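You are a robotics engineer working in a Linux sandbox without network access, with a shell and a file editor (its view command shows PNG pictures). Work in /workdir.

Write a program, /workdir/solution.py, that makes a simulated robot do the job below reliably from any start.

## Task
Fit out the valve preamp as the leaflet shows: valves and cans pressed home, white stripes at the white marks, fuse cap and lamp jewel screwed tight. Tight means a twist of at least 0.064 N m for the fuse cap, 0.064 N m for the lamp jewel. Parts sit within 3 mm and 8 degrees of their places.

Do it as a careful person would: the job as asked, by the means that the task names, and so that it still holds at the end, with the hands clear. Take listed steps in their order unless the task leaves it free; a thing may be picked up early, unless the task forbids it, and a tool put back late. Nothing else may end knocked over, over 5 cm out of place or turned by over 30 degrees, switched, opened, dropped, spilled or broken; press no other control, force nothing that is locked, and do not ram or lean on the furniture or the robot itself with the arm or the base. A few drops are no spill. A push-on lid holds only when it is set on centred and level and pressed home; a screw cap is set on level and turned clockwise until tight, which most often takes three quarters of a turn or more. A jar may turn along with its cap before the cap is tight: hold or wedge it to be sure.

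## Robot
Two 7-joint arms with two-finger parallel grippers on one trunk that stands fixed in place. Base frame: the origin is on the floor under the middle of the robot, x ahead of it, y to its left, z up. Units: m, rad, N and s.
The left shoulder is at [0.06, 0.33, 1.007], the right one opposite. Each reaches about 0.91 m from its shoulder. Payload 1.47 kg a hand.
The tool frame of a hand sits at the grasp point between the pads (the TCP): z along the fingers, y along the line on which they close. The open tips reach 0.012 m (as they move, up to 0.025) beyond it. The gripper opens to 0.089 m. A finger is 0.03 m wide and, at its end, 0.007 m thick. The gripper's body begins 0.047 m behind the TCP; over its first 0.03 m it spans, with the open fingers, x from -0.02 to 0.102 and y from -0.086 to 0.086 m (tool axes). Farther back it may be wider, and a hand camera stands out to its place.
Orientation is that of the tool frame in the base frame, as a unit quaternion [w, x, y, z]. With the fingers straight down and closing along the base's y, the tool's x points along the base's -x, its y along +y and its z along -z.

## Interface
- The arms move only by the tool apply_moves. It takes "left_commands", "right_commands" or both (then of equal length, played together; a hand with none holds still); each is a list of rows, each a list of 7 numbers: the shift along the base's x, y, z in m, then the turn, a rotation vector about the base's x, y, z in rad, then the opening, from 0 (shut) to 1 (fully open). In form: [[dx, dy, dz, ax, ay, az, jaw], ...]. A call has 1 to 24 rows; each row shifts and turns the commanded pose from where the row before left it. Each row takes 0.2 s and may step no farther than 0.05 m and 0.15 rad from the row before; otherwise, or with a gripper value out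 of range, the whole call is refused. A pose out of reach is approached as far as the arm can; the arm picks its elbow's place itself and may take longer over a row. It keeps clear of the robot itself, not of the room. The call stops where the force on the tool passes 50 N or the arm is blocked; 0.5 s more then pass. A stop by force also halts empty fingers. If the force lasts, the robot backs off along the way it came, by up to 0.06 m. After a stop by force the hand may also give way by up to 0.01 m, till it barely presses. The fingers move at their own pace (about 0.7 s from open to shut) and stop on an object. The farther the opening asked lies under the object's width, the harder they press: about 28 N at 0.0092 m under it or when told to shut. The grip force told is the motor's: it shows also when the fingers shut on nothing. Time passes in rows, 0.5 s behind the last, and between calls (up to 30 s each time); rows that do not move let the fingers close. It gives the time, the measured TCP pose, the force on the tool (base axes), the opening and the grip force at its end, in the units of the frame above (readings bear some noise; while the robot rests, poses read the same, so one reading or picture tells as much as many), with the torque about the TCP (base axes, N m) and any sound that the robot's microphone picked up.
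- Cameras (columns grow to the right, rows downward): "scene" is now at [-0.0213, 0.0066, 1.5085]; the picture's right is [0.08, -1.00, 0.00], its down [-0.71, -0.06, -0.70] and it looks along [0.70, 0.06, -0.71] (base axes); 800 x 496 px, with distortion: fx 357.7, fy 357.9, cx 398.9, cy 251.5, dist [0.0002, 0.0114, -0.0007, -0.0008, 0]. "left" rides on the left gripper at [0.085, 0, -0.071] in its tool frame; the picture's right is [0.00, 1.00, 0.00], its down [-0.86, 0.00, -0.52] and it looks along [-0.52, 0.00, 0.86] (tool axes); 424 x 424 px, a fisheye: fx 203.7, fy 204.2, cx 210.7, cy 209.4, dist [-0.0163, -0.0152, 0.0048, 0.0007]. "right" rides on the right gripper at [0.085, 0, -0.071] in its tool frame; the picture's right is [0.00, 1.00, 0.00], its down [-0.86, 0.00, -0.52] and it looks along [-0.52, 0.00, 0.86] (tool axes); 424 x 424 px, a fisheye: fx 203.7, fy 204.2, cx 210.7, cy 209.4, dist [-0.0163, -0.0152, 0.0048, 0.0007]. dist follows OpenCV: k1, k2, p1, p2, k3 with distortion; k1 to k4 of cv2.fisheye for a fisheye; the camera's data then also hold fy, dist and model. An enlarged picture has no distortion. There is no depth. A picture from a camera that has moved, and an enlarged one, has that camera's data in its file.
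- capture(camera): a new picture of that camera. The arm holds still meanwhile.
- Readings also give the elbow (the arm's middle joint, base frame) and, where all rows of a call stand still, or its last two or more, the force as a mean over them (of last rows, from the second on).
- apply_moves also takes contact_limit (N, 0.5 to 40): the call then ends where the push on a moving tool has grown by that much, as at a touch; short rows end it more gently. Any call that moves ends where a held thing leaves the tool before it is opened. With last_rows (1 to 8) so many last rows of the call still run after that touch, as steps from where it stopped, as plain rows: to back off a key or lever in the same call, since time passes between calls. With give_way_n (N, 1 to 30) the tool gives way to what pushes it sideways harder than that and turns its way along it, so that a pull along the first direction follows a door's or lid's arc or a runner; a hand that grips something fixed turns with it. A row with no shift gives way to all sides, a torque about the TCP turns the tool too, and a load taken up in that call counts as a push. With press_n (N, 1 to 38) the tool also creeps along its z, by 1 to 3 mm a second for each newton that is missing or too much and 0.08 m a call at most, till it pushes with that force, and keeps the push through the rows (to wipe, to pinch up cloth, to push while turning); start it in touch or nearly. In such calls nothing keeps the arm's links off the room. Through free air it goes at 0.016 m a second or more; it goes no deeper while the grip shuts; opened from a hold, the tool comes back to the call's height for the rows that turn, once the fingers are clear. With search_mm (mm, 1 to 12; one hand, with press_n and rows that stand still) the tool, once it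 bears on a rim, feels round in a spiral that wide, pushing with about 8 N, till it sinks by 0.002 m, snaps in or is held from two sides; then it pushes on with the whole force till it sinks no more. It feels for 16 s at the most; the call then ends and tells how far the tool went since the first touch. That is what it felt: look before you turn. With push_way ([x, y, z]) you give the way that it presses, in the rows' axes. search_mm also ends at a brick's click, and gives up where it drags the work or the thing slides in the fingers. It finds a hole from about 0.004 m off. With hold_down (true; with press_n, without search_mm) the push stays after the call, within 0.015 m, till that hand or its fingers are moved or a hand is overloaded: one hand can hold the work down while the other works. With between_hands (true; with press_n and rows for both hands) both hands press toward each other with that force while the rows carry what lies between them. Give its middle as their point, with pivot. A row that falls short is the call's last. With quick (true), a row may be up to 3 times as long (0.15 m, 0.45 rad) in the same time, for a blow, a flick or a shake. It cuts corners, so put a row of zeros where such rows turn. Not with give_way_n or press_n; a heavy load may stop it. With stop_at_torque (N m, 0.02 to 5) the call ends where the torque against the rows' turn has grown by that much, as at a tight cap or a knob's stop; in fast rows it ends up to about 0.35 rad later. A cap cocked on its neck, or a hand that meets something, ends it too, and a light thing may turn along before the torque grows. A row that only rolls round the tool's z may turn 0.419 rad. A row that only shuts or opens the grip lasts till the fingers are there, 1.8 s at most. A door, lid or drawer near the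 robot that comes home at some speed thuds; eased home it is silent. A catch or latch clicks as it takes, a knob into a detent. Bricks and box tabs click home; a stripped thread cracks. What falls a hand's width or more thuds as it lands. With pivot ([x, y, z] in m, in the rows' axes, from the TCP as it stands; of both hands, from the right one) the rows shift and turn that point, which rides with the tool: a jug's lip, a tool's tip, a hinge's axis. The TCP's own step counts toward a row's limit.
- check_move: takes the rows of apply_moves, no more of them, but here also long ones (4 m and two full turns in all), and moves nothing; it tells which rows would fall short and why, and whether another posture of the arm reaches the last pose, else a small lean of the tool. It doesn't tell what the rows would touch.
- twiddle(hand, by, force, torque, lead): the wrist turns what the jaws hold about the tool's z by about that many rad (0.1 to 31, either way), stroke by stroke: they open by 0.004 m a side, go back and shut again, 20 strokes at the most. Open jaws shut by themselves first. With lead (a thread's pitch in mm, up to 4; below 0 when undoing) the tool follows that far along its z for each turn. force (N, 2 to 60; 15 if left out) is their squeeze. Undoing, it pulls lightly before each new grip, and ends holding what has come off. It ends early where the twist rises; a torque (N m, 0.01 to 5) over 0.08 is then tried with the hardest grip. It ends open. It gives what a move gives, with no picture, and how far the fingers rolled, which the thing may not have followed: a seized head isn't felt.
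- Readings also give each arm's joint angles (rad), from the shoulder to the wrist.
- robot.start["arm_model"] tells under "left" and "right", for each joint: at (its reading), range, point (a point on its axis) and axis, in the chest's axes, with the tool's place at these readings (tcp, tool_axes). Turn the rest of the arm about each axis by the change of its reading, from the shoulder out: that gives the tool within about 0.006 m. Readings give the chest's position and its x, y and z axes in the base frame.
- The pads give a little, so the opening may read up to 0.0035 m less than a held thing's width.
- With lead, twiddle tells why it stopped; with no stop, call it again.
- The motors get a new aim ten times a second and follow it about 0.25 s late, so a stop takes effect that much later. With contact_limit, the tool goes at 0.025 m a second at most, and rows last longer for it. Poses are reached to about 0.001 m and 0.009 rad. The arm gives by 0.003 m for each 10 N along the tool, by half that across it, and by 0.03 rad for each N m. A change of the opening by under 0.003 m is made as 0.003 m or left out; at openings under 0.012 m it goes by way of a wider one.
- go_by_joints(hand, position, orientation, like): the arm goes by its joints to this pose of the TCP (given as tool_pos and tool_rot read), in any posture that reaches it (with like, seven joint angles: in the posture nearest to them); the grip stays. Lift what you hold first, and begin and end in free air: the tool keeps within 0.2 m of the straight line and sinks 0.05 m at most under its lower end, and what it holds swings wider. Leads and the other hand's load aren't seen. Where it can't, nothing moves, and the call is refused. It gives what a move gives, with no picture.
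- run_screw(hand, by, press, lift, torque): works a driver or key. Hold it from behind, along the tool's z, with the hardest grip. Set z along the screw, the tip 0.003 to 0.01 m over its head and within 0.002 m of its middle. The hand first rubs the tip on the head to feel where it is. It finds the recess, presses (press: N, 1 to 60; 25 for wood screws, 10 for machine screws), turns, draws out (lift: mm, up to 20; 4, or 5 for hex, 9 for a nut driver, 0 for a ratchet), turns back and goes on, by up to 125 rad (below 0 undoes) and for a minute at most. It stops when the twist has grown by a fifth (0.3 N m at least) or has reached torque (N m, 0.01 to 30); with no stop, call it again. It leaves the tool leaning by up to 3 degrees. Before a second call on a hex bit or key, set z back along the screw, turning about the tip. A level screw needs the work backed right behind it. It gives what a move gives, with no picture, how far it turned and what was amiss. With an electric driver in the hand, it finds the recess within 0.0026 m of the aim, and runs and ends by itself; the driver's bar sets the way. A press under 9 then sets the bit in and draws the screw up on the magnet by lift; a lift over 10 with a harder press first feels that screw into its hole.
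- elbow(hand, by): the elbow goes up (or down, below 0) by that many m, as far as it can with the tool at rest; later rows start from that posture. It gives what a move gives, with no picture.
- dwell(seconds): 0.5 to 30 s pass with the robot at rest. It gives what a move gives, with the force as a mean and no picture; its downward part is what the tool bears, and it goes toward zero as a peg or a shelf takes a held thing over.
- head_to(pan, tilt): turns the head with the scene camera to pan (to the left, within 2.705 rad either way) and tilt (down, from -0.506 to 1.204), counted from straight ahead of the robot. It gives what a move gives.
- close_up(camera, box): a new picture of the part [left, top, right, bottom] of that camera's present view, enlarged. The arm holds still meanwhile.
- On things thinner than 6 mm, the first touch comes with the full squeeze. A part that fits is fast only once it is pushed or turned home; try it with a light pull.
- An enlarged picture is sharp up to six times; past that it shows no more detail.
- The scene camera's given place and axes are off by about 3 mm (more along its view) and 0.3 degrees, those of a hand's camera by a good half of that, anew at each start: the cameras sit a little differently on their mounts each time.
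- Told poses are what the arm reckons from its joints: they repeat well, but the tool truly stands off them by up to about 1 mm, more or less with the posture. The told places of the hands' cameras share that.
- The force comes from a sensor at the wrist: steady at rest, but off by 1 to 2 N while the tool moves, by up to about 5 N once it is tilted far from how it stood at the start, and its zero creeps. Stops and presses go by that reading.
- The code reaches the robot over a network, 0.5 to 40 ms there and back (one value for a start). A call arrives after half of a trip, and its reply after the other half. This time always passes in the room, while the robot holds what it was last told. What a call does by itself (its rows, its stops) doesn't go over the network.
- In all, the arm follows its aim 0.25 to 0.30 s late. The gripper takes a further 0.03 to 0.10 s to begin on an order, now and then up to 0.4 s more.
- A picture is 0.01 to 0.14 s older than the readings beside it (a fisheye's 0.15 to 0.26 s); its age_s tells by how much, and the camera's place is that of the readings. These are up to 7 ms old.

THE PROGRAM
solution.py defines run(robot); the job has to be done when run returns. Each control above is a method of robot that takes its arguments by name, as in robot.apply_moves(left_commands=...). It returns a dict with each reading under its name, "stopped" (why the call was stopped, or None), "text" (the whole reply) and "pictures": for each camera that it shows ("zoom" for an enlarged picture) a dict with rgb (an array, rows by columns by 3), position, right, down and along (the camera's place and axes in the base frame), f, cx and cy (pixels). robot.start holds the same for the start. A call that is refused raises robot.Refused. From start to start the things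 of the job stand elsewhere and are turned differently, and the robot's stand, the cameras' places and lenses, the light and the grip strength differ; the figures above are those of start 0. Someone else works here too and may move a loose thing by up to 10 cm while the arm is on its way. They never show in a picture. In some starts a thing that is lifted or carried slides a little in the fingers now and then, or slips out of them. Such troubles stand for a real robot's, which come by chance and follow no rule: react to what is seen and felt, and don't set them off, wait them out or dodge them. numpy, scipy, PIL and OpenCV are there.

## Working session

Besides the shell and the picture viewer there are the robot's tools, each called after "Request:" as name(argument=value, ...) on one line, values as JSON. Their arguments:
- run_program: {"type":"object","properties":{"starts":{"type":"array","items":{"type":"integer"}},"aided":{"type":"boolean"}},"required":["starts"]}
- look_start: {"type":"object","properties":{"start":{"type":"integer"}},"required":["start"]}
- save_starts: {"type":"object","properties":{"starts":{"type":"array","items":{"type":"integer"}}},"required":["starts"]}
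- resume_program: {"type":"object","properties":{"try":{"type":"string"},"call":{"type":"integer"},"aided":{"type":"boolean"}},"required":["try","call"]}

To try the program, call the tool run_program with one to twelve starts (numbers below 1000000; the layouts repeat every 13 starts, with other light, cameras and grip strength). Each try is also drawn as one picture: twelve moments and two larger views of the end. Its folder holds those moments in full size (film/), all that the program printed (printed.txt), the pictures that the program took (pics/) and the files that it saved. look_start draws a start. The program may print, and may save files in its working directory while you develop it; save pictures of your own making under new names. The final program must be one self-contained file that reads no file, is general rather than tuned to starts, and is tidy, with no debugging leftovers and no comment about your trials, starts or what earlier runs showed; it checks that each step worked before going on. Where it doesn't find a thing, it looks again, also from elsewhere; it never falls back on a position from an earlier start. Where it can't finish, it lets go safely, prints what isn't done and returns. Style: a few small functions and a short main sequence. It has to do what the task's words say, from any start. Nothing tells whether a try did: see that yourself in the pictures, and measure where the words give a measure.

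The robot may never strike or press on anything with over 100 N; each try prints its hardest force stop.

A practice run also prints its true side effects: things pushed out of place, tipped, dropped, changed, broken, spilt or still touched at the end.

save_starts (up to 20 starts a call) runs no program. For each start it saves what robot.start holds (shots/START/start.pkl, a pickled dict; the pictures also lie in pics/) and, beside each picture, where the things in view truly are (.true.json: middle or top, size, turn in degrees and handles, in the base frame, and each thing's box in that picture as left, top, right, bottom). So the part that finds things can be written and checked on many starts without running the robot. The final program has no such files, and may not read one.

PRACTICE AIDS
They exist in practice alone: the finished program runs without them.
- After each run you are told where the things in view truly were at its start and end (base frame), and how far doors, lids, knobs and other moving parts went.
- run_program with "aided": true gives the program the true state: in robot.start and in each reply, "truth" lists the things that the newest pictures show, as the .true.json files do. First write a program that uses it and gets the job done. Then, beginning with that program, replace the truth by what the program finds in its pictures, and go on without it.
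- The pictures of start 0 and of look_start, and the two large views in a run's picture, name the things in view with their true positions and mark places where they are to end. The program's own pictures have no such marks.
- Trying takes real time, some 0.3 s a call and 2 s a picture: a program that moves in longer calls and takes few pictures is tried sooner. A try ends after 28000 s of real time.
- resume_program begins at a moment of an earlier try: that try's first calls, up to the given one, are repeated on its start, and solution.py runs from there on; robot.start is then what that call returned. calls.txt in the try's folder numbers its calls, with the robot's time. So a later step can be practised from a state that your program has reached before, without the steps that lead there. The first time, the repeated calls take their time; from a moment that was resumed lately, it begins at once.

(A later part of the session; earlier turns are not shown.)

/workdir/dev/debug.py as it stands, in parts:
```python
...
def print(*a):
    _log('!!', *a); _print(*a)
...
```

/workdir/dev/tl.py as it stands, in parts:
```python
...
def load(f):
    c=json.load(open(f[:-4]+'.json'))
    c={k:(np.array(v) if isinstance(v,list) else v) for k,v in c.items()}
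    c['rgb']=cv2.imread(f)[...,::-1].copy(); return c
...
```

Request:
run_program(starts=[500,501,502,503,504,505,506,507,508,509,510,511], aided=false)

```text
start 500: the program ran to its end; ended at 1018 s after 674 calls; force stops 0; side effects: none; picture: runs/062_start500/film.png
truly, at the start (base frame, m): valve preamp middle [0.816, -0.027, 0.797], turned -82.0 degrees; output valve middle [0.729, 0.313, 0.799], turned -22.0 degrees; rectifier valve middle [0.745, 0.243, 0.789], turned -127.0 degrees; small valve middle [0.681, 0.228, 0.782], turned -77.0 degrees; small valve middle [0.665, 0.298, 0.782], turned -77.0 degrees; small valve middle [0.606, 0.284, 0.782], turned -77.0 degrees; shield can middle [0.654, -0.148, 0.772], turned -83.0 degrees; shield can middle [0.665, -0.23, 0.772], turned -89.0 degrees; shield can middle [0.653, -0.045, 0.772], turned -67.0 degrees; fuse cap middle [0.558, -0.032, 0.753], turned -90.0 degrees; lamp jewel middle [0.57, -0.212, 0.752], turned -92.0 degrees; door lever middle [0.339, 0.522, 1.021], turned to -0.0 degrees (shut 0.0, open 40.0); tall block middle [0.57, -0.282, 0.78], turned -94.0 degrees; valve holder middle [0.677, 0.264, 0.75], turned -77.0 degrees; tall block middle [0.643, -0.282, 0.78], turned -87.0 degrees; short block middle [0.563, -0.356, 0.755], turned -86.0 degrees
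truly, at the end (base frame, m): valve preamp middle [0.816, -0.027, 0.797], turned -82.0 degrees; output valve middle [0.843, 0.078, 0.85], turned -82.0 degrees; rectifier valve middle [0.854, 0.0, 0.84], turned -79.0 degrees; small valve middle [0.782, -0.026, 0.827], turned -114.0 degrees; small valve middle [0.767, 0.087, 0.827], turned -88.0 degrees; small valve middle [0.774, 0.031, 0.827], turned -92.0 degrees; shield can middle [0.767, 0.087, 0.828], turned -95.0 degrees; shield can middle [0.774, 0.031, 0.828], turned 48.0 degrees; shield can middle [0.782, -0.026, 0.828], turned -70.0 degrees; fuse cap middle [0.798, -0.146, 0.82], turned -112.0 degrees; lamp jewel middle [0.79, -0.086, 0.812], turned -71.0 degrees; door lever middle [0.339, 0.522, 1.021], turned to -0.0 degrees (shut 0.0, open 40.0); door middle [0.05, 0.522, 0.999], turned to 0.0 degrees (shut 0.0, open 100.0); tall block middle [0.57, -0.282, 0.78], turned -94.0 degrees; short block middle [0.563, -0.356, 0.755], turned -86.0 degrees; short block middle [0.563, -0.428, 0.755], turned -91.0 degrees
truly, parts that move: door lever turns from 0 (shut) to 40 (open) degrees: -0 at the start, -0 to -0 on the way, -0 at the end; door turns from 0 (shut) to 100 (open) degrees: 0 at the start, 0 to 0 on the way, 0 at the end
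Done.

start 501: the program ran to its end; ended at 1003 s after 670 calls; force stops 0; side effects: none; picture: runs/062_start501/film.png
truly, at the start (base frame, m): valve preamp middle [0.779, 0.023, 0.797], turned -88.0 degrees; output valve middle [0.708, 0.346, 0.799], turned -28.0 degrees; rectifier valve middle [0.717, 0.275, 0.789], turned -133.0 degrees; small valve middle [0.652, 0.266, 0.782], turned -83.0 degrees; small valve middle [0.642, 0.337, 0.782], turned -83.0 degrees; small valve middle [0.583, 0.329, 0.782], turned -83.0 degrees; shield can middle [0.561, -0.065, 0.772], turned -111.0 degrees; shield can middle [0.527, -0.15, 0.772], turned -90.0 degrees; shield can middle [0.588, -0.007, 0.772], turned -51.0 degrees; fuse cap middle [0.711, -0.172, 0.753], turned -58.0 degrees; lamp jewel middle [0.578, -0.202, 0.752], turned -100.0 degrees; door lever middle [0.339, 0.522, 1.021], turned to -0.0 degrees (shut 0.0, open 40.0); tall block middle [0.57, -0.282, 0.78], turned -94.0 degrees; tall block middle [0.643, -0.282, 0.78], turned -87.0 degrees; short block middle [0.563, -0.356, 0.755], turned -86.0 degrees; extra tall block middle [0.727, -0.278, 0.792], turned -94.0 degrees
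truly, at the end (base frame, m): valve preamp middle [0.779, 0.023, 0.797], turned -89.0 degrees; output valve middle [0.817, 0.124, 0.85], turned -89.0 degrees; rectifier valve middle [0.819, 0.046, 0.84], turned -88.0 degrees; small valve middle [0.745, 0.028, 0.827], turned -110.0 degrees; small valve middle [0.742, 0.142, 0.827], turned -104.0 degrees; small valve middle [0.743, 0.085, 0.827], turned -102.0 degrees; shield can middle [0.742, 0.142, 0.828], turned -90.0 degrees; shield can middle [0.743, 0.085, 0.828], turned -50.0 degrees; shield can middle [0.745, 0.028, 0.828], turned -60.0 degrees; fuse cap middle [0.748, -0.093, 0.82], turned -33.0 degrees; lamp jewel middle [0.746, -0.033, 0.812], turned -76.0 degrees; door lever middle [0.339, 0.522, 1.021], turned to -0.0 degrees (shut 0.0, open 40.0); door middle [0.05, 0.522, 0.999], turned to 0.0 degrees (shut 0.0, open 100.0); tall block middle [0.57, -0.282, 0.78], turned -94.0 degrees; short block middle [0.563, -0.356, 0.755], turned -86.0 degrees; short block middle [0.563, -0.428, 0.755], turned -91.0 degrees
truly, parts that move: door lever turns from 0 (shut) to 40 (open) degrees: -0 at the start, -0 to -0 on the way, -0 at the end; door turns from 0 (shut) to 100 (open) degrees: 0 at the start, 0 to 0 on the way, 0 at the end
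fuse cap: it is not where it should be
Done.

start 502: the program ran to its end; ended at 1067 s after 719 calls; force stops 0; side effects: none; picture: runs/062_start502/film.png
truly, at the start (base frame, m): valve preamp middle [0.798, -0.028, 0.797], turned -92.0 degrees; output valve middle [0.663, 0.352, 0.799], turned -3.0 degrees; rectifier valve middle [0.702, 0.291, 0.789], turned -108.0 degrees; small valve middle [0.646, 0.256, 0.782], turned -58.0 degrees; small valve middle [0.608, 0.317, 0.782], turned -58.0 degrees; small valve middle [0.557, 0.284, 0.782], turned -58.0 degrees; shield can middle [0.627, -0.139, 0.772], turned -84.0 degrees; shield can middle [0.641, -0.225, 0.772], turned -107.0 degrees; shield can middle [0.673, -0.041, 0.772], turned -96.0 degrees; fuse cap middle [0.565, -0.172, 0.753], turned -90.0 degrees; lamp jewel middle [0.553, -0.073, 0.752], turned -123.0 degrees; door lever middle [0.339, 0.522, 1.021], turned to -0.0 degrees (shut 0.0, open 40.0); tall block middle [0.57, -0.282, 0.78], turned -93.0 degrees; tall block middle [0.643, -0.282, 0.78], turned -87.0 degrees; short block middle [0.563, -0.356, 0.755], turned -86.0 degrees; extra tall block middle [0.727, -0.278, 0.792], turned -94.0 degrees
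truly, at the end (base frame, m): valve preamp middle [0.798, -0.027, 0.797], turned -92.0 degrees; output valve middle [0.842, 0.071, 0.851], turned -91.0 degrees; rectifier valve middle [0.839, -0.007, 0.84], turned -90.0 degrees; small valve middle [0.764, -0.02, 0.827], turned -72.0 degrees; small valve middle [0.768, 0.094, 0.827], turned -80.0 degrees; small valve middle [0.766, 0.037, 0.827], turned -76.0 degrees; shield can middle [0.768, 0.094, 0.828], turned -52.0 degrees; shield can middle [0.766, 0.037, 0.828], turned 14.0 degrees; shield can middle [0.764, -0.02, 0.828], turned -63.0 degrees; fuse cap middle [0.759, -0.141, 0.82], turned -102.0 degrees; lamp jewel middle [0.762, -0.081, 0.812], turned -141.0 degrees; door lever middle [0.339, 0.522, 1.021], turned to -0.0 degrees (shut 0.0, open 40.0); door middle [0.05, 0.522, 0.999], turned to 0.0 degrees (shut 0.0, open 100.0); tall block middle [0.57, -0.282, 0.78], turned -93.0 degrees; short block middle [0.563, -0.356, 0.755], turned -86.0 degrees; short block middle [0.563, -0.428, 0.755], turned -91.0 degrees
truly, parts that move: door lever turns from 0 (shut) to 40 (open) degrees: -0 at the start, -0 to -0 on the way, -0 at the end; door turns from 0 (shut) to 100 (open) degrees: 0 at the start, 0 to 0 on the way, 0 at the end
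Done.

start 503: the program ran to its end; ended at 1054 s after 718 calls; force stops 0; side effects: none; picture: runs/062_start503/film.png
truly, at the start (base frame, m): valve preamp middle [0.805, -0.004, 0.797], turned -86.0 degrees; output valve middle [0.736, 0.326, 0.799], turned -59.0 degrees; rectifier valve middle [0.708, 0.26, 0.789], turned -164.0 degrees; small valve middle [0.647, 0.287, 0.782], turned -114.0 degrees; small valve middle [0.676, 0.353, 0.782], turned -114.0 degrees; small valve middle [0.621, 0.377, 0.782], turned -114.0 degrees; shield can middle [0.639, -0.133, 0.772], turned -79.0 degrees; shield can middle [0.654, -0.214, 0.772], turned -78.0 degrees; shield can middle [0.635, 0.04, 0.772], turned -106.0 degrees; fuse cap middle [0.56, -0.11, 0.753], turned -69.0 degrees; lamp jewel middle [0.558, -0.175, 0.752], turned -74.0 degrees; door lever middle [0.339, 0.522, 1.021], turned to -0.0 degrees (shut 0.0, open 40.0); valve holder middle [0.665, 0.318, 0.75], turned -114.0 degrees; tall block middle [0.57, -0.282, 0.78], turned -94.0 degrees
truly, at the end (base frame, m): valve preamp middle [0.805, -0.004, 0.797], turned -87.0 degrees; output valve middle [0.839, 0.098, 0.85], turned -86.0 degrees; rectifier valve middle [0.844, 0.02, 0.84], turned -86.0 degrees; small valve middle [0.771, 0.0, 0.827], turned -135.0 degrees; small valve middle [0.764, 0.114, 0.827], turned -133.0 degrees; small valve middle [0.767, 0.057, 0.827], turned -144.0 degrees; shield can middle [0.764, 0.114, 0.828], turned -37.0 degrees; shield can middle [0.767, 0.057, 0.828], turned 20.0 degrees; shield can middle [0.77, 0.0, 0.828], turned -114.0 degrees; fuse cap middle [0.777, -0.121, 0.82], turned -86.0 degrees; lamp jewel middle [0.774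, -0.061, 0.812], turned -81.0 degrees; door lever middle [0.339, 0.522, 1.021], turned to -0.0 degrees (shut 0.0, open 40.0); door middle [0.05, 0.522, 0.999], turned to 0.0 degrees (shut 0.0, open 100.0); tall block middle [0.57, -0.282, 0.78], turned -94.0 degrees; short block middle [0.563, -0.356, 0.755], turned -86.0 degrees; short block middle [0.563, -0.428, 0.755], turned -91.0 degrees
truly, parts that move: door lever turns from 0 (shut) to 40 (open) degrees: -0 at the start, -0 to -0 on the way, -0 at the end; door turns from 0 (shut) to 100 (open) degrees: 0 at the start, 0 to 0 on the way, 0 at the end
Done.

start 504: the program ran to its end; ended at 1019 s after 679 calls; force stops 0; side effects: none; picture: runs/062_start504/film.png
truly, at the start (base frame, m): valve preamp middle [0.841, -0.034, 0.797], turned -82.0 degrees; output valve middle [0.714, 0.335, 0.799], turned -38.0 degrees; rectifier valve middle [0.711, 0.263, 0.789], turned -143.0 degrees; small valve middle [0.645, 0.267, 0.782], turned -93.0 degrees; small valve middle [0.648, 0.339, 0.782], turned -93.0 degrees; small valve middle [0.588, 0.341, 0.782], turned -93.0 degrees; shield can middle [0.558, -0.041, 0.772], turned -113.0 degrees; shield can middle [0.644, -0.211, 0.772], turned -82.0 degrees; shield can middle [0.631, 0.019, 0.772], turned -99.0 degrees; fuse cap middle [0.706, 0.024, 0.753], turned -114.0 degrees; lamp jewel middle [0.579, -0.156, 0.752], turned -93.0 degrees; tall block middle [0.57, -0.282, 0.78], turned -94.0 degrees; door lever middle [0.339, 0.522, 1.021], turned to -0.0 degrees (shut 0.0, open 40.0); tall block middle [0.643, -0.282, 0.78], turned -87.0 degrees; short block middle [0.563, -0.356, 0.755], turned -86.0 degrees; extra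 tall block middle [0.727, -0.278, 0.792], turned -94.0 degrees
truly, at the end (base frame, m): valve preamp middle [0.841, -0.034, 0.797], turned -82.0 degrees; output valve middle [0.868, 0.071, 0.85], turned -83.0 degrees; rectifier valve middle [0.879, -0.007, 0.84], turned -83.0 degrees; small valve middle [0.807, -0.032, 0.827], turned -117.0 degrees; small valve middle [0.792, 0.081, 0.827], turned -107.0 degrees; small valve middle [0.799, 0.024, 0.827], turned -112.0 degrees; shield can middle [0.792, 0.081, 0.828], turned -139.0 degrees; shield can middle [0.799, 0.024, 0.828], turned 12.0 degrees; shield can middle [0.807, -0.032, 0.828], turned -107.0 degrees; fuse cap middle [0.823, -0.152, 0.82], turned -149.0 degrees; lamp jewel middle [0.815, -0.093, 0.812], turned -99.0 degrees; door lever middle [0.339, 0.522, 1.021], turned to -0.0 degrees (shut 0.0, open 40.0); door middle [0.05, 0.522, 0.999], turned to 0.0 degrees (shut 0.0, open 100.0); tall block middle [0.57, -0.282, 0.78], turned -94.0 degrees; short block middle [0.563, -0.356, 0.755], turned -86.0 degrees; short block middle [0.563, -0.428, 0.755], turned -91.0 degrees
truly, parts that move: door lever turns from 0 (shut) to 40 (open) degrees: -0 at the start, -0 to -0 on the way, -0 at the end; door turns from 0 (shut) to 100 (open) degrees: 0 at the start, 0 to 0 on the way, 0 at the end
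Done.

start 505: the program ran to its end; ended at 1137 s after 765 calls; force stops 0; side effects: none; picture: runs/062_start505/film.png
truly, at the start (base frame, m): valve preamp middle [0.816, -0.01, 0.797], turned -106.0 degrees; output valve middle [0.721, 0.342, 0.799], turned -40.0 degrees; rectifier valve middle [0.716, 0.27, 0.789], turned -145.0 degrees; small valve middle [0.65, 0.275, 0.782], turned -95.0 degrees; small valve middle [0.655, 0.347, 0.782], turned -95.0 degrees; small valve middle [0.596, 0.352, 0.782], turned -95.0 degrees; shield can middle [0.539, -0.059, 0.772], turned -89.0 degrees; shield can middle [0.711, -0.218, 0.772], turned -92.0 degrees; shield can middle [0.646, -0.046, 0.772], turned -77.0 degrees; fuse cap middle [0.661, -0.14, 0.753], turned -106.0 degrees; lamp jewel middle [0.565, -0.192, 0.752], turned -92.0 degrees; door lever middle [0.339, 0.522, 1.021], turned to -0.0 degrees (shut 0.0, open 40.0); valve holder middle [0.657, 0.311, 0.75], turned -95.0 degrees; tall block middle [0.57, -0.282, 0.78], turned -94.0 degrees
truly, at the end (base frame, m): valve preamp middle [0.816, -0.01, 0.797], turned -106.0 degrees; output valve middle [0.882, 0.075, 0.851], turned -105.0 degrees; rectifier valve middle [0.861, 0.0, 0.84], turned -106.0 degrees; small valve middle [0.785, 0.006, 0.827], turned -114.0 degrees; small valve middle [0.816, 0.115, 0.827], turned -128.0 degrees; small valve middle [0.8, 0.06, 0.827], turned -133.0 degrees; shield can middle [0.816, 0.115, 0.828], turned -75.0 degrees; shield can middle [0.8, 0.06, 0.828], turned -1.0 degrees; shield can middle [0.785, 0.006, 0.828], turned -53.0 degrees; fuse cap middle [0.751, -0.111, 0.82], turned -126.0 degrees; lamp jewel middle [0.768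, -0.053, 0.812], turned -105.0 degrees; door lever middle [0.339, 0.522, 1.021], turned to -0.0 degrees (shut 0.0, open 40.0); door middle [0.05, 0.522, 0.999], turned to 0.0 degrees (shut 0.0, open 100.0); tall block middle [0.57, -0.282, 0.78], turned -94.0 degrees; short block middle [0.563, -0.356, 0.755], turned -86.0 degrees; short block middle [0.563, -0.428, 0.755], turned -91.0 degrees
truly, parts that move: door lever turns from 0 (shut) to 40 (open) degrees: -0 at the start, -0 to -0 on the way, -0 at the end; door turns from 0 (shut) to 100 (open) degrees: 0 at the start, 0 to 0 on the way, 0 at the end
Done.

start 506: the program ran to its end; ended at 1102 s after 732 calls; force stops 0; side effects: none; picture: runs/062_start506/film.png
truly, at the start (base frame, m): valve preamp middle [0.817, -0.034, 0.797], turned -91.0 degrees; output valve middle [0.735, 0.287, 0.799], turned -40.0 degrees; rectifier valve middle [0.73, 0.215, 0.789], turned -145.0 degrees; small valve middle [0.664, 0.22, 0.782], turned -95.0 degrees; small valve middle [0.67, 0.292, 0.782], turned -95.0 degrees; small valve middle [0.61, 0.297, 0.782], turned -95.0 degrees; shield can middle [0.654, -0.133, 0.772], turned -94.0 degrees; shield can middle [0.612, -0.214, 0.772], turned -77.0 degrees; shield can middle [0.649, -0.035, 0.772], turned -103.0 degrees; fuse cap middle [0.551, -0.111, 0.753], turned -115.0 degrees; lamp jewel middle [0.698, -0.158, 0.752], turned -78.0 degrees; door lever middle [0.339, 0.522, 1.021], turned to -0.0 degrees (shut 0.0, open 40.0); valve holder middle [0.671, 0.256, 0.75], turned -95.0 degrees; tall block middle [0.57, -0.282, 0.78], turned -93.0 degrees
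truly, at the end (base frame, m): valve preamp middle [0.817, -0.034, 0.797], turned -91.0 degrees; output valve middle [0.86, 0.065, 0.851], turned -92.0 degrees; rectifier valve middle [0.858, -0.013, 0.84], turned -91.0 degrees; small valve middle [0.783, -0.027, 0.827], turned -115.0 degrees; small valve middle [0.786, 0.087, 0.827], turned -115.0 degrees; small valve middle [0.784, 0.03, 0.827], turned -114.0 degrees; shield can middle [0.786, 0.087, 0.828], turned -78.0 degrees; shield can middle [0.784, 0.03, 0.828], turned 21.0 degrees; shield can middle [0.783, -0.027, 0.828], turned -108.0 degrees; fuse cap middle [0.78, -0.148, 0.82], turned -140.0 degrees; lamp jewel middle [0.781, -0.088, 0.812], turned -79.0 degrees; door lever middle [0.339, 0.522, 1.021], turned to -0.0 degrees (shut 0.0, open 40.0); door middle [0.05, 0.522, 0.999], turned to 0.0 degrees (shut 0.0, open 100.0); tall block middle [0.57, -0.282, 0.78], turned -93.0 degrees; short block middle [0.563, -0.356, 0.755], turned -86.0 degrees; short block middle [0.563, -0.428, 0.755], turned -91.0 degrees
truly, parts that move: door lever turns from 0 (shut) to 40 (open) degrees: -0 at the start, -0 to -0 on the way, -0 at the end; door turns from 0 (shut) to 100 (open) degrees: 0 at the start, 0 to 0 on the way, 0 at the end
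Done.

start 507: the program ran to its end; ended at 1109 s after 726 calls; force stops 0; side effects: none; picture: runs/062_start507/film.png
truly, at the start (base frame, m): valve preamp middle [0.772, 0.012, 0.797], turned -93.0 degrees; output valve middle [0.744, 0.297, 0.799], turned -62.0 degrees; rectifier valve middle [0.712, 0.233, 0.789], turned -167.0 degrees; small valve middle [0.653, 0.263, 0.782], turned -117.0 degrees; small valve middle [0.685, 0.327, 0.782], turned -117.0 degrees; small valve middle [0.632, 0.354, 0.782], turned -117.0 degrees; shield can middle [0.641, -0.139, 0.772], turned -56.0 degrees; shield can middle [0.754, -0.201, 0.772], turned -79.0 degrees; shield can middle [0.636, 0.003, 0.772], turned -104.0 degrees; fuse cap middle [0.644, -0.082, 0.753], turned -116.0 degrees; lamp jewel middle [0.591, -0.059, 0.752], turned -52.0 degrees; door lever middle [0.339, 0.522, 1.021], turned to -0.0 degrees (shut 0.0, open 40.0); valve holder middle [0.673, 0.293, 0.75], turned -117.0 degrees; tall block middle [0.57, -0.282, 0.78], turned -93.0 degrees
truly, at the end (base frame, m): valve preamp middle [0.772, 0.011, 0.797], turned -93.0 degrees; output valve middle [0.818, 0.109, 0.85], turned -93.0 degrees; rectifier valve middle [0.814, 0.031, 0.84], turned -92.0 degrees; small valve middle [0.738, 0.019, 0.827], turned -135.0 degrees; small valve middle [0.744, 0.133, 0.827], turned -138.0 degrees; small valve middle [0.741, 0.076, 0.827], turned -145.0 degrees; shield can middle [0.744, 0.133, 0.828], turned -25.0 degrees; shield can middle [0.741, 0.076, 0.828], turned 11.0 degrees; shield can middle [0.738, 0.019, 0.828], turned -122.0 degrees; fuse cap middle [0.732, -0.102, 0.82], turned -148.0 degrees; lamp jewel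 middle [0.735, -0.042, 0.812], turned -82.0 degrees; door lever middle [0.339, 0.522, 1.021], turned to -0.0 degrees (shut 0.0, open 40.0); door middle [0.05, 0.522, 0.999], turned to 0.0 degrees (shut 0.0, open 100.0); tall block middle [0.57, -0.282, 0.78], turned -93.0 degrees; short block middle [0.563, -0.356, 0.755], turned -86.0 degrees; short block middle [0.563, -0.428, 0.755], turned -91.0 degrees
truly, parts that move: door lever turns from 0 (shut) to 40 (open) degrees: -0 at the start, -0 to -0 on the way, -0 at the end; door turns from 0 (shut) to 100 (open) degrees: 0 at the start, 0 to 0 on the way, 0 at the end
yellow can: it does not go home
Done.

start 508: the program ran to its end; ended at 1028 s after 673 calls; force stops 0; side effects: none; picture: runs/062_start508/film.png
truly, at the start (base frame, m): valve preamp middle [0.811, 0.031, 0.797], turned -91.0 degrees; output valve middle [0.728, 0.343, 0.799], turned -52.0 degrees; rectifier valve middle [0.707, 0.274, 0.789], turned -157.0 degrees; small valve middle [0.644, 0.293, 0.782], turned -107.0 degrees; small valve middle [0.664, 0.362, 0.782], turned -107.0 degrees; small valve middle [0.607, 0.379, 0.782], turned -107.0 degrees; shield can middle [0.693, -0.159, 0.772], turned -103.0 degrees; shield can middle [0.623, -0.22, 0.772], turned -111.0 degrees; shield can middle [0.648, -0.093, 0.772], turned -101.0 degrees; fuse cap middle [0.693, -0.229, 0.753], turned -115.0 degrees; lamp jewel middle [0.551, -0.168, 0.752], turned -108.0 degrees; door lever middle [0.339, 0.522, 1.021], turned to -0.0 degrees (shut 0.0, open 40.0); short block middle [0.567, -0.572, 0.755], turned -92.0 degrees; short block middle [0.569, -0.5, 0.755], turned -88.0 degrees; short block middle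 [0.566, -0.644, 0.755], turned -94.0 degrees; tall block middle [0.567, -0.718, 0.78], turned -92.0 degrees
truly, at the end (base frame, m): valve preamp middle [0.81, 0.031, 0.797], turned -91.0 degrees; output valve middle [0.852, 0.13, 0.851], turned -90.0 degrees; rectifier valve middle [0.851, 0.052, 0.84], turned -91.0 degrees; small valve middle [0.776, 0.037, 0.827], turned -125.0 degrees; small valve middle [0.778, 0.152, 0.827], turned -129.0 degrees; small valve middle [0.777, 0.094, 0.827], turned -140.0 degrees; shield can middle [0.778, 0.151, 0.828], turned -79.0 degrees; shield can middle [0.777, 0.094, 0.828], turned -12.0 degrees; shield can middle [0.776, 0.037, 0.828], turned -117.0 degrees; fuse cap middle [0.774, -0.084, 0.82], turned -65.0 degrees; lamp jewel middle [0.775, -0.024, 0.812], turned -132.0 degrees; door lever middle [0.339, 0.522, 1.021], turned to -0.0 degrees (shut 0.0, open 40.0); door middle [0.05, 0.522, 0.999], turned to 0.0 degrees (shut 0.0, open 100.0); tall block middle [0.57, -0.282, 0.78], turned -94.0 degrees; short block middle [0.563, -0.356, 0.755], turned -86.0 degrees; short block middle [0.563, -0.428, 0.755], turned -91.0 degrees
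truly, parts that move: door lever turns from 0 (shut) to 40 (open) degrees: -0 at the start, -0 to -0 on the way, -0 at the end; door turns from 0 (shut) to 100 (open) degrees: 0 at the start, 0 to 0 on the way, 0 at the end
Done.

start 509: the program ran to its end; ended at 1034 s after 696 calls; force stops 0; side effects: none; picture: runs/062_start509/film.png
truly, at the start (base frame, m): valve preamp middle [0.809, 0.005, 0.797], turned -100.0 degrees; output valve middle [0.72, 0.312, 0.799], turned -55.0 degrees; rectifier valve middle [0.695, 0.244, 0.789], turned -160.0 degrees; small valve middle [0.633, 0.267, 0.782], turned -110.0 degrees; small valve middle [0.658, 0.335, 0.782], turned -110.0 degrees; small valve middle [0.602, 0.356, 0.782], turned -110.0 degrees; shield can middle [0.754, -0.195, 0.772], turned -66.0 degrees; shield can middle [0.651, -0.143, 0.772], turned -80.0 degrees; shield can middle [0.589, -0.073, 0.772], turned -85.0 degrees; fuse cap middle [0.656, 0.021, 0.753], turned -80.0 degrees; lamp jewel middle [0.582, -0.222, 0.752], turned -108.0 degrees; door lever middle [0.339, 0.522, 1.021], turned to -0.0 degrees (shut 0.0, open 40.0); tall block middle [0.57, -0.282, 0.78], turned -94.0 degrees; valve holder middle [0.649, 0.3, 0.75], turned -110.0 degrees; door middle [0.05, 0.522, 0.999], turned to 0.0 degrees (shut 0.0, open 100.0); tall block middle [0.643, -0.282, 0.78], turned -87.0 degrees
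truly, at the end (base frame, m): valve preamp middle [0.808, 0.004, 0.797], turned -100.0 degrees; output valve middle [0.866, 0.096, 0.85], turned -101.0 degrees; rectifier valve middle [0.853, 0.019, 0.84], turned -100.0 degrees; small valve middle [0.776, 0.016, 0.827], turned -128.0 degrees; small valve middle [0.796, 0.129, 0.827], turned -141.0 degrees; small valve middle [0.786, 0.072, 0.827], turned -138.0 degrees; shield can middle [0.796, 0.129, 0.828], turned -9.0 degrees; shield can middle [0.786, 0.072, 0.828], turned -58.0 degrees; shield can middle [0.776, 0.016, 0.828], turned -55.0 degrees; fuse cap middle [0.755, -0.103, 0.82], turned -112.0 degrees; lamp jewel middle [0.765, -0.044, 0.812], turned -83.0 degrees; door lever middle [0.339, 0.522, 1.021], turned to -0.0 degrees (shut 0.0, open 40.0); door middle [0.05, 0.522, 0.999], turned to 0.0 degrees (shut 0.0, open 100.0); tall block middle [0.57, -0.282, 0.78], turned -94.0 degrees; short block middle [0.563, -0.356, 0.755], turned -86.0 degrees; short block middle [0.563, -0.428, 0.755], turned -91.0 degrees
truly, parts that move: door lever turns from 0 (shut) to 40 (open) degrees: -0 at the start, -0 to -0 on the way, -0 at the end; door turns from 0 (shut) to 100 (open) degrees: 0 at the start, 0 to 0 on the way, 0 at the end
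Done.

start 510: the program ran to its end; ended at 1117 s after 763 calls; force stops 0; side effects: none; picture: runs/062_start510/film.png
truly, at the start (base frame, m): valve preamp middle [0.782, -0.044, 0.797], turned -91.0 degrees; output valve middle [0.717, 0.312, 0.799], turned 0.0 degrees; rectifier valve middle [0.758, 0.254, 0.789], turned -105.0 degrees; small valve middle [0.704, 0.216, 0.782], turned -55.0 degrees; small valve middle [0.663, 0.274, 0.782], turned -55.0 degrees; small valve middle [0.614, 0.239, 0.782], turned -55.0 degrees; shield can middle [0.661, -0.158, 0.772], turned -92.0 degrees; shield can middle [0.631, -0.226, 0.772], turned -109.0 degrees; shield can middle [0.626, 0.007, 0.772], turned -89.0 degrees; fuse cap middle [0.661, -0.078, 0.753], turned -56.0 degrees; lamp jewel middle [0.583, -0.162, 0.752], turned -85.0 degrees; tall block middle [0.57, -0.282, 0.78], turned -93.0 degrees; door lever middle [0.339, 0.522, 1.021], turned to -0.0 degrees (shut 0.0, open 40.0); tall block middle [0.643, -0.282, 0.78], turned -87.0 degrees; short block middle [0.563, -0.356, 0.755], turned -86.0 degrees; extra tall block middle [0.727, -0.278, 0.792], turned -94.0 degrees
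truly, at the end (base frame, m): valve preamp middle [0.781, -0.044, 0.797], turned -92.0 degrees; output valve middle [0.824, 0.055, 0.85], turned -92.0 degrees; rectifier valve middle [0.823, -0.023, 0.84], turned -90.0 degrees; small valve middle [0.748, -0.037, 0.827], turned -72.0 degrees; small valve middle [0.751, 0.077, 0.827], turned -74.0 degrees; small valve middle [0.749, 0.02, 0.827], turned -75.0 degrees; shield can middle [0.751, 0.077, 0.828], turned -44.0 degrees; shield can middle [0.749, 0.02, 0.828], turned 8.0 degrees; shield can middle [0.748, -0.037, 0.828], turned -102.0 degrees; fuse cap middle [0.744, -0.158, 0.82], turned -34.0 degrees; lamp jewel middle [0.746, -0.098, 0.812], turned -94.0 degrees; door lever middle [0.339, 0.522, 1.021], turned to -0.0 degrees (shut 0.0, open 40.0); door middle [0.05, 0.522, 0.999], turned to 0.0 degrees (shut 0.0, open 100.0); tall block middle [0.57, -0.282, 0.78], turned -93.0 degrees; short block middle [0.563, -0.356, 0.755], turned -86.0 degrees; short block middle [0.563, -0.428, 0.755], turned -91.0 degrees
truly, parts that move: door lever turns from 0 (shut) to 40 (open) degrees: -0 at the start, -0 to -0 on the way, -0 at the end; door turns from 0 (shut) to 100 (open) degrees: 0 at the start, 0 to 0 on the way, 0 at the end
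red can: it was hemmed in and has been set aside
Done.

start 511: the program ran to its end; ended at 1048 s after 687 calls; force stops 0; side effects: none; picture: runs/062_start511/film.png
truly, at the start (base frame, m): valve preamp middle [0.797, -0.038, 0.797], turned -100.0 degrees; output valve middle [0.708, 0.28, 0.799], turned -65.0 degrees; rectifier valve middle [0.672, 0.218, 0.789], turned -170.0 degrees; small valve middle [0.615, 0.251, 0.782], turned -120.0 degrees; small valve middle [0.651, 0.313, 0.782], turned -120.0 degrees; small valve middle [0.599, 0.344, 0.782], turned -120.0 degrees; shield can middle [0.554, -0.051, 0.772], turned -116.0 degrees; shield can middle [0.629, -0.162, 0.772], turned -70.0 degrees; shield can middle [0.583, 0.024, 0.772], turned -121.0 degrees; fuse cap middle [0.618, -0.075, 0.753], turned -79.0 degrees; lamp jewel middle [0.524, -0.19, 0.752], turned -85.0 degrees; door lever middle [0.339, 0.522, 1.021], turned to -0.0 degrees (shut 0.0, open 40.0); tall block middle [0.57, -0.282, 0.78], turned -93.0 degrees; valve holder middle [0.636, 0.28, 0.75], turned -120.0 degrees; door middle [0.05, 0.522, 0.999], turned to 0.0 degrees (shut 0.0, open 100.0)
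truly, at the end (base frame, m): valve preamp middle [0.797, -0.038, 0.797], turned -100.0 degrees; output valve middle [0.854, 0.053, 0.85], turned -100.0 degrees; rectifier valve middle [0.841, -0.024, 0.84], turned -101.0 degrees; small valve middle [0.765, -0.026, 0.827], turned -139.0 degrees; small valve middle [0.785, 0.086, 0.827], turned -148.0 degrees; small valve middle [0.775, 0.03, 0.827], turned -150.0 degrees; shield can middle [0.784, 0.086, 0.828], turned -95.0 degrees; shield can middle [0.775, 0.03, 0.828], turned -35.0 degrees; shield can middle [0.765, -0.026, 0.828], turned -102.0 degrees; fuse cap middle [0.744, -0.145, 0.82], turned -108.0 degrees; lamp jewel middle [0.754, -0.086, 0.812], turned -98.0 degrees; door lever middle [0.339, 0.522, 1.021], turned to -0.0 degrees (shut 0.0, open 40.0); door middle [0.05, 0.522, 0.999], turned to 0.0 degrees (shut 0.0, open 100.0); tall block middle [0.57, -0.282, 0.78], turned -93.0 degrees; short block middle [0.563, -0.356, 0.755], turned -86.0 degrees; short block middle [0.563, -0.428, 0.755], turned -91.0 degrees
truly, parts that move: door lever turns from 0 (shut) to 40 (open) degrees: -0 at the start, -0 to -0 on the way, -0 at the end; door turns from 0 (shut) to 100 (open) degrees: 0 at the start, 0 to 0 on the way, 0 at the end
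Done.
```

```bash
cd /workdir && python3 - <<'E'
import glob,json
from PIL import Image, ImageDraw
def scenes(r):
    return [f for f in sorted(glob.glob(r+'/pics/*_zoom.png')) if json.load(open(f[:-4]+'.json'))['position'][2]>1.3]
W=Image.new('RGB',(6*290,3*290))
for i,s in enumerate(range(500,512)):
    r=f'runs/062_start{s}'
    f=sorted(glob.glob(r+'/film/*.png'))[-1]
    im=Image.open(f).convert('RGB'); w,h=im.size
    im=im.crop((int(w*.32),int(h*.2),int(w*.68),int(h*.2+w*.36))).resize((290,290),Image.LANCZOS)
    ImageDraw.Draw(im).text((3,3),f'{s} end',fill='yellow'); W.paste(im,((i%6)*290,(i//6)*290))
sel=scenes('runs/062_start501')[-2:]
fs=sorted(glob.glob('runs/062_start507/pics/*_zoom.png')); sc=scenes('runs/062_start507')
a,b=fs.index(sc[9]),fs.index(sc[10]); print(a,b)
sel+=fs[a+3:b][:4]
for i,f in enumerate(sel):
    im=Image.open(f).convert('RGB').resize((290,290)); ImageDraw.Draw(im).text((3,3),f[14:17]+' '+f[-12:],fill='yellow'); W.paste(im,(i*290,580))
W.save('tmp/v062.png')
calls=[l.split() for l in open('runs/062_start507/calls.txt') if l[0].isdigit()]
cu=[int(c[0]) for c in calls if c[-1]=='close_up']
print('; '.join(f'{c[0]} {c[1]} {c[3][:5]}' for c in calls if cu[a+3]<=int(c[0])<=cu[b]))
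E
```

```text
44 51
353 411.8 close; 354 411.9 close; 355 416.0 apply; 356 417.2 apply; 357 420.0 apply; 358 420.8 apply; 359 421.5 apply; 360 422.3 apply; 361 423.0 apply; 362 423.8 apply; 363 424.6 apply; 364 425.3 apply; 365 426.1 apply; 366 427.6 apply; 367 428.7 go_by; 368 429.8 dwell; 369 429.8 close; 370 429.8 close; 371 434.5 apply; 372 435.7 apply; 373 438.7 apply; 374 439.4 apply; 375 440.2 apply; 376 440.9 apply; 377 441.7 apply; 378 442.4 apply; 379 443.2 apply; 380 444.0 apply; 381 444.7 apply; 382 445.5 apply; 383 446.2 apply; 384 447.0 apply; 385 447.7 apply; 386 448.5 apply; 387 449.2 apply; 388 450.9 apply; 389 452.5 apply; 390 454.6 go_by; 391 454.6 close
```

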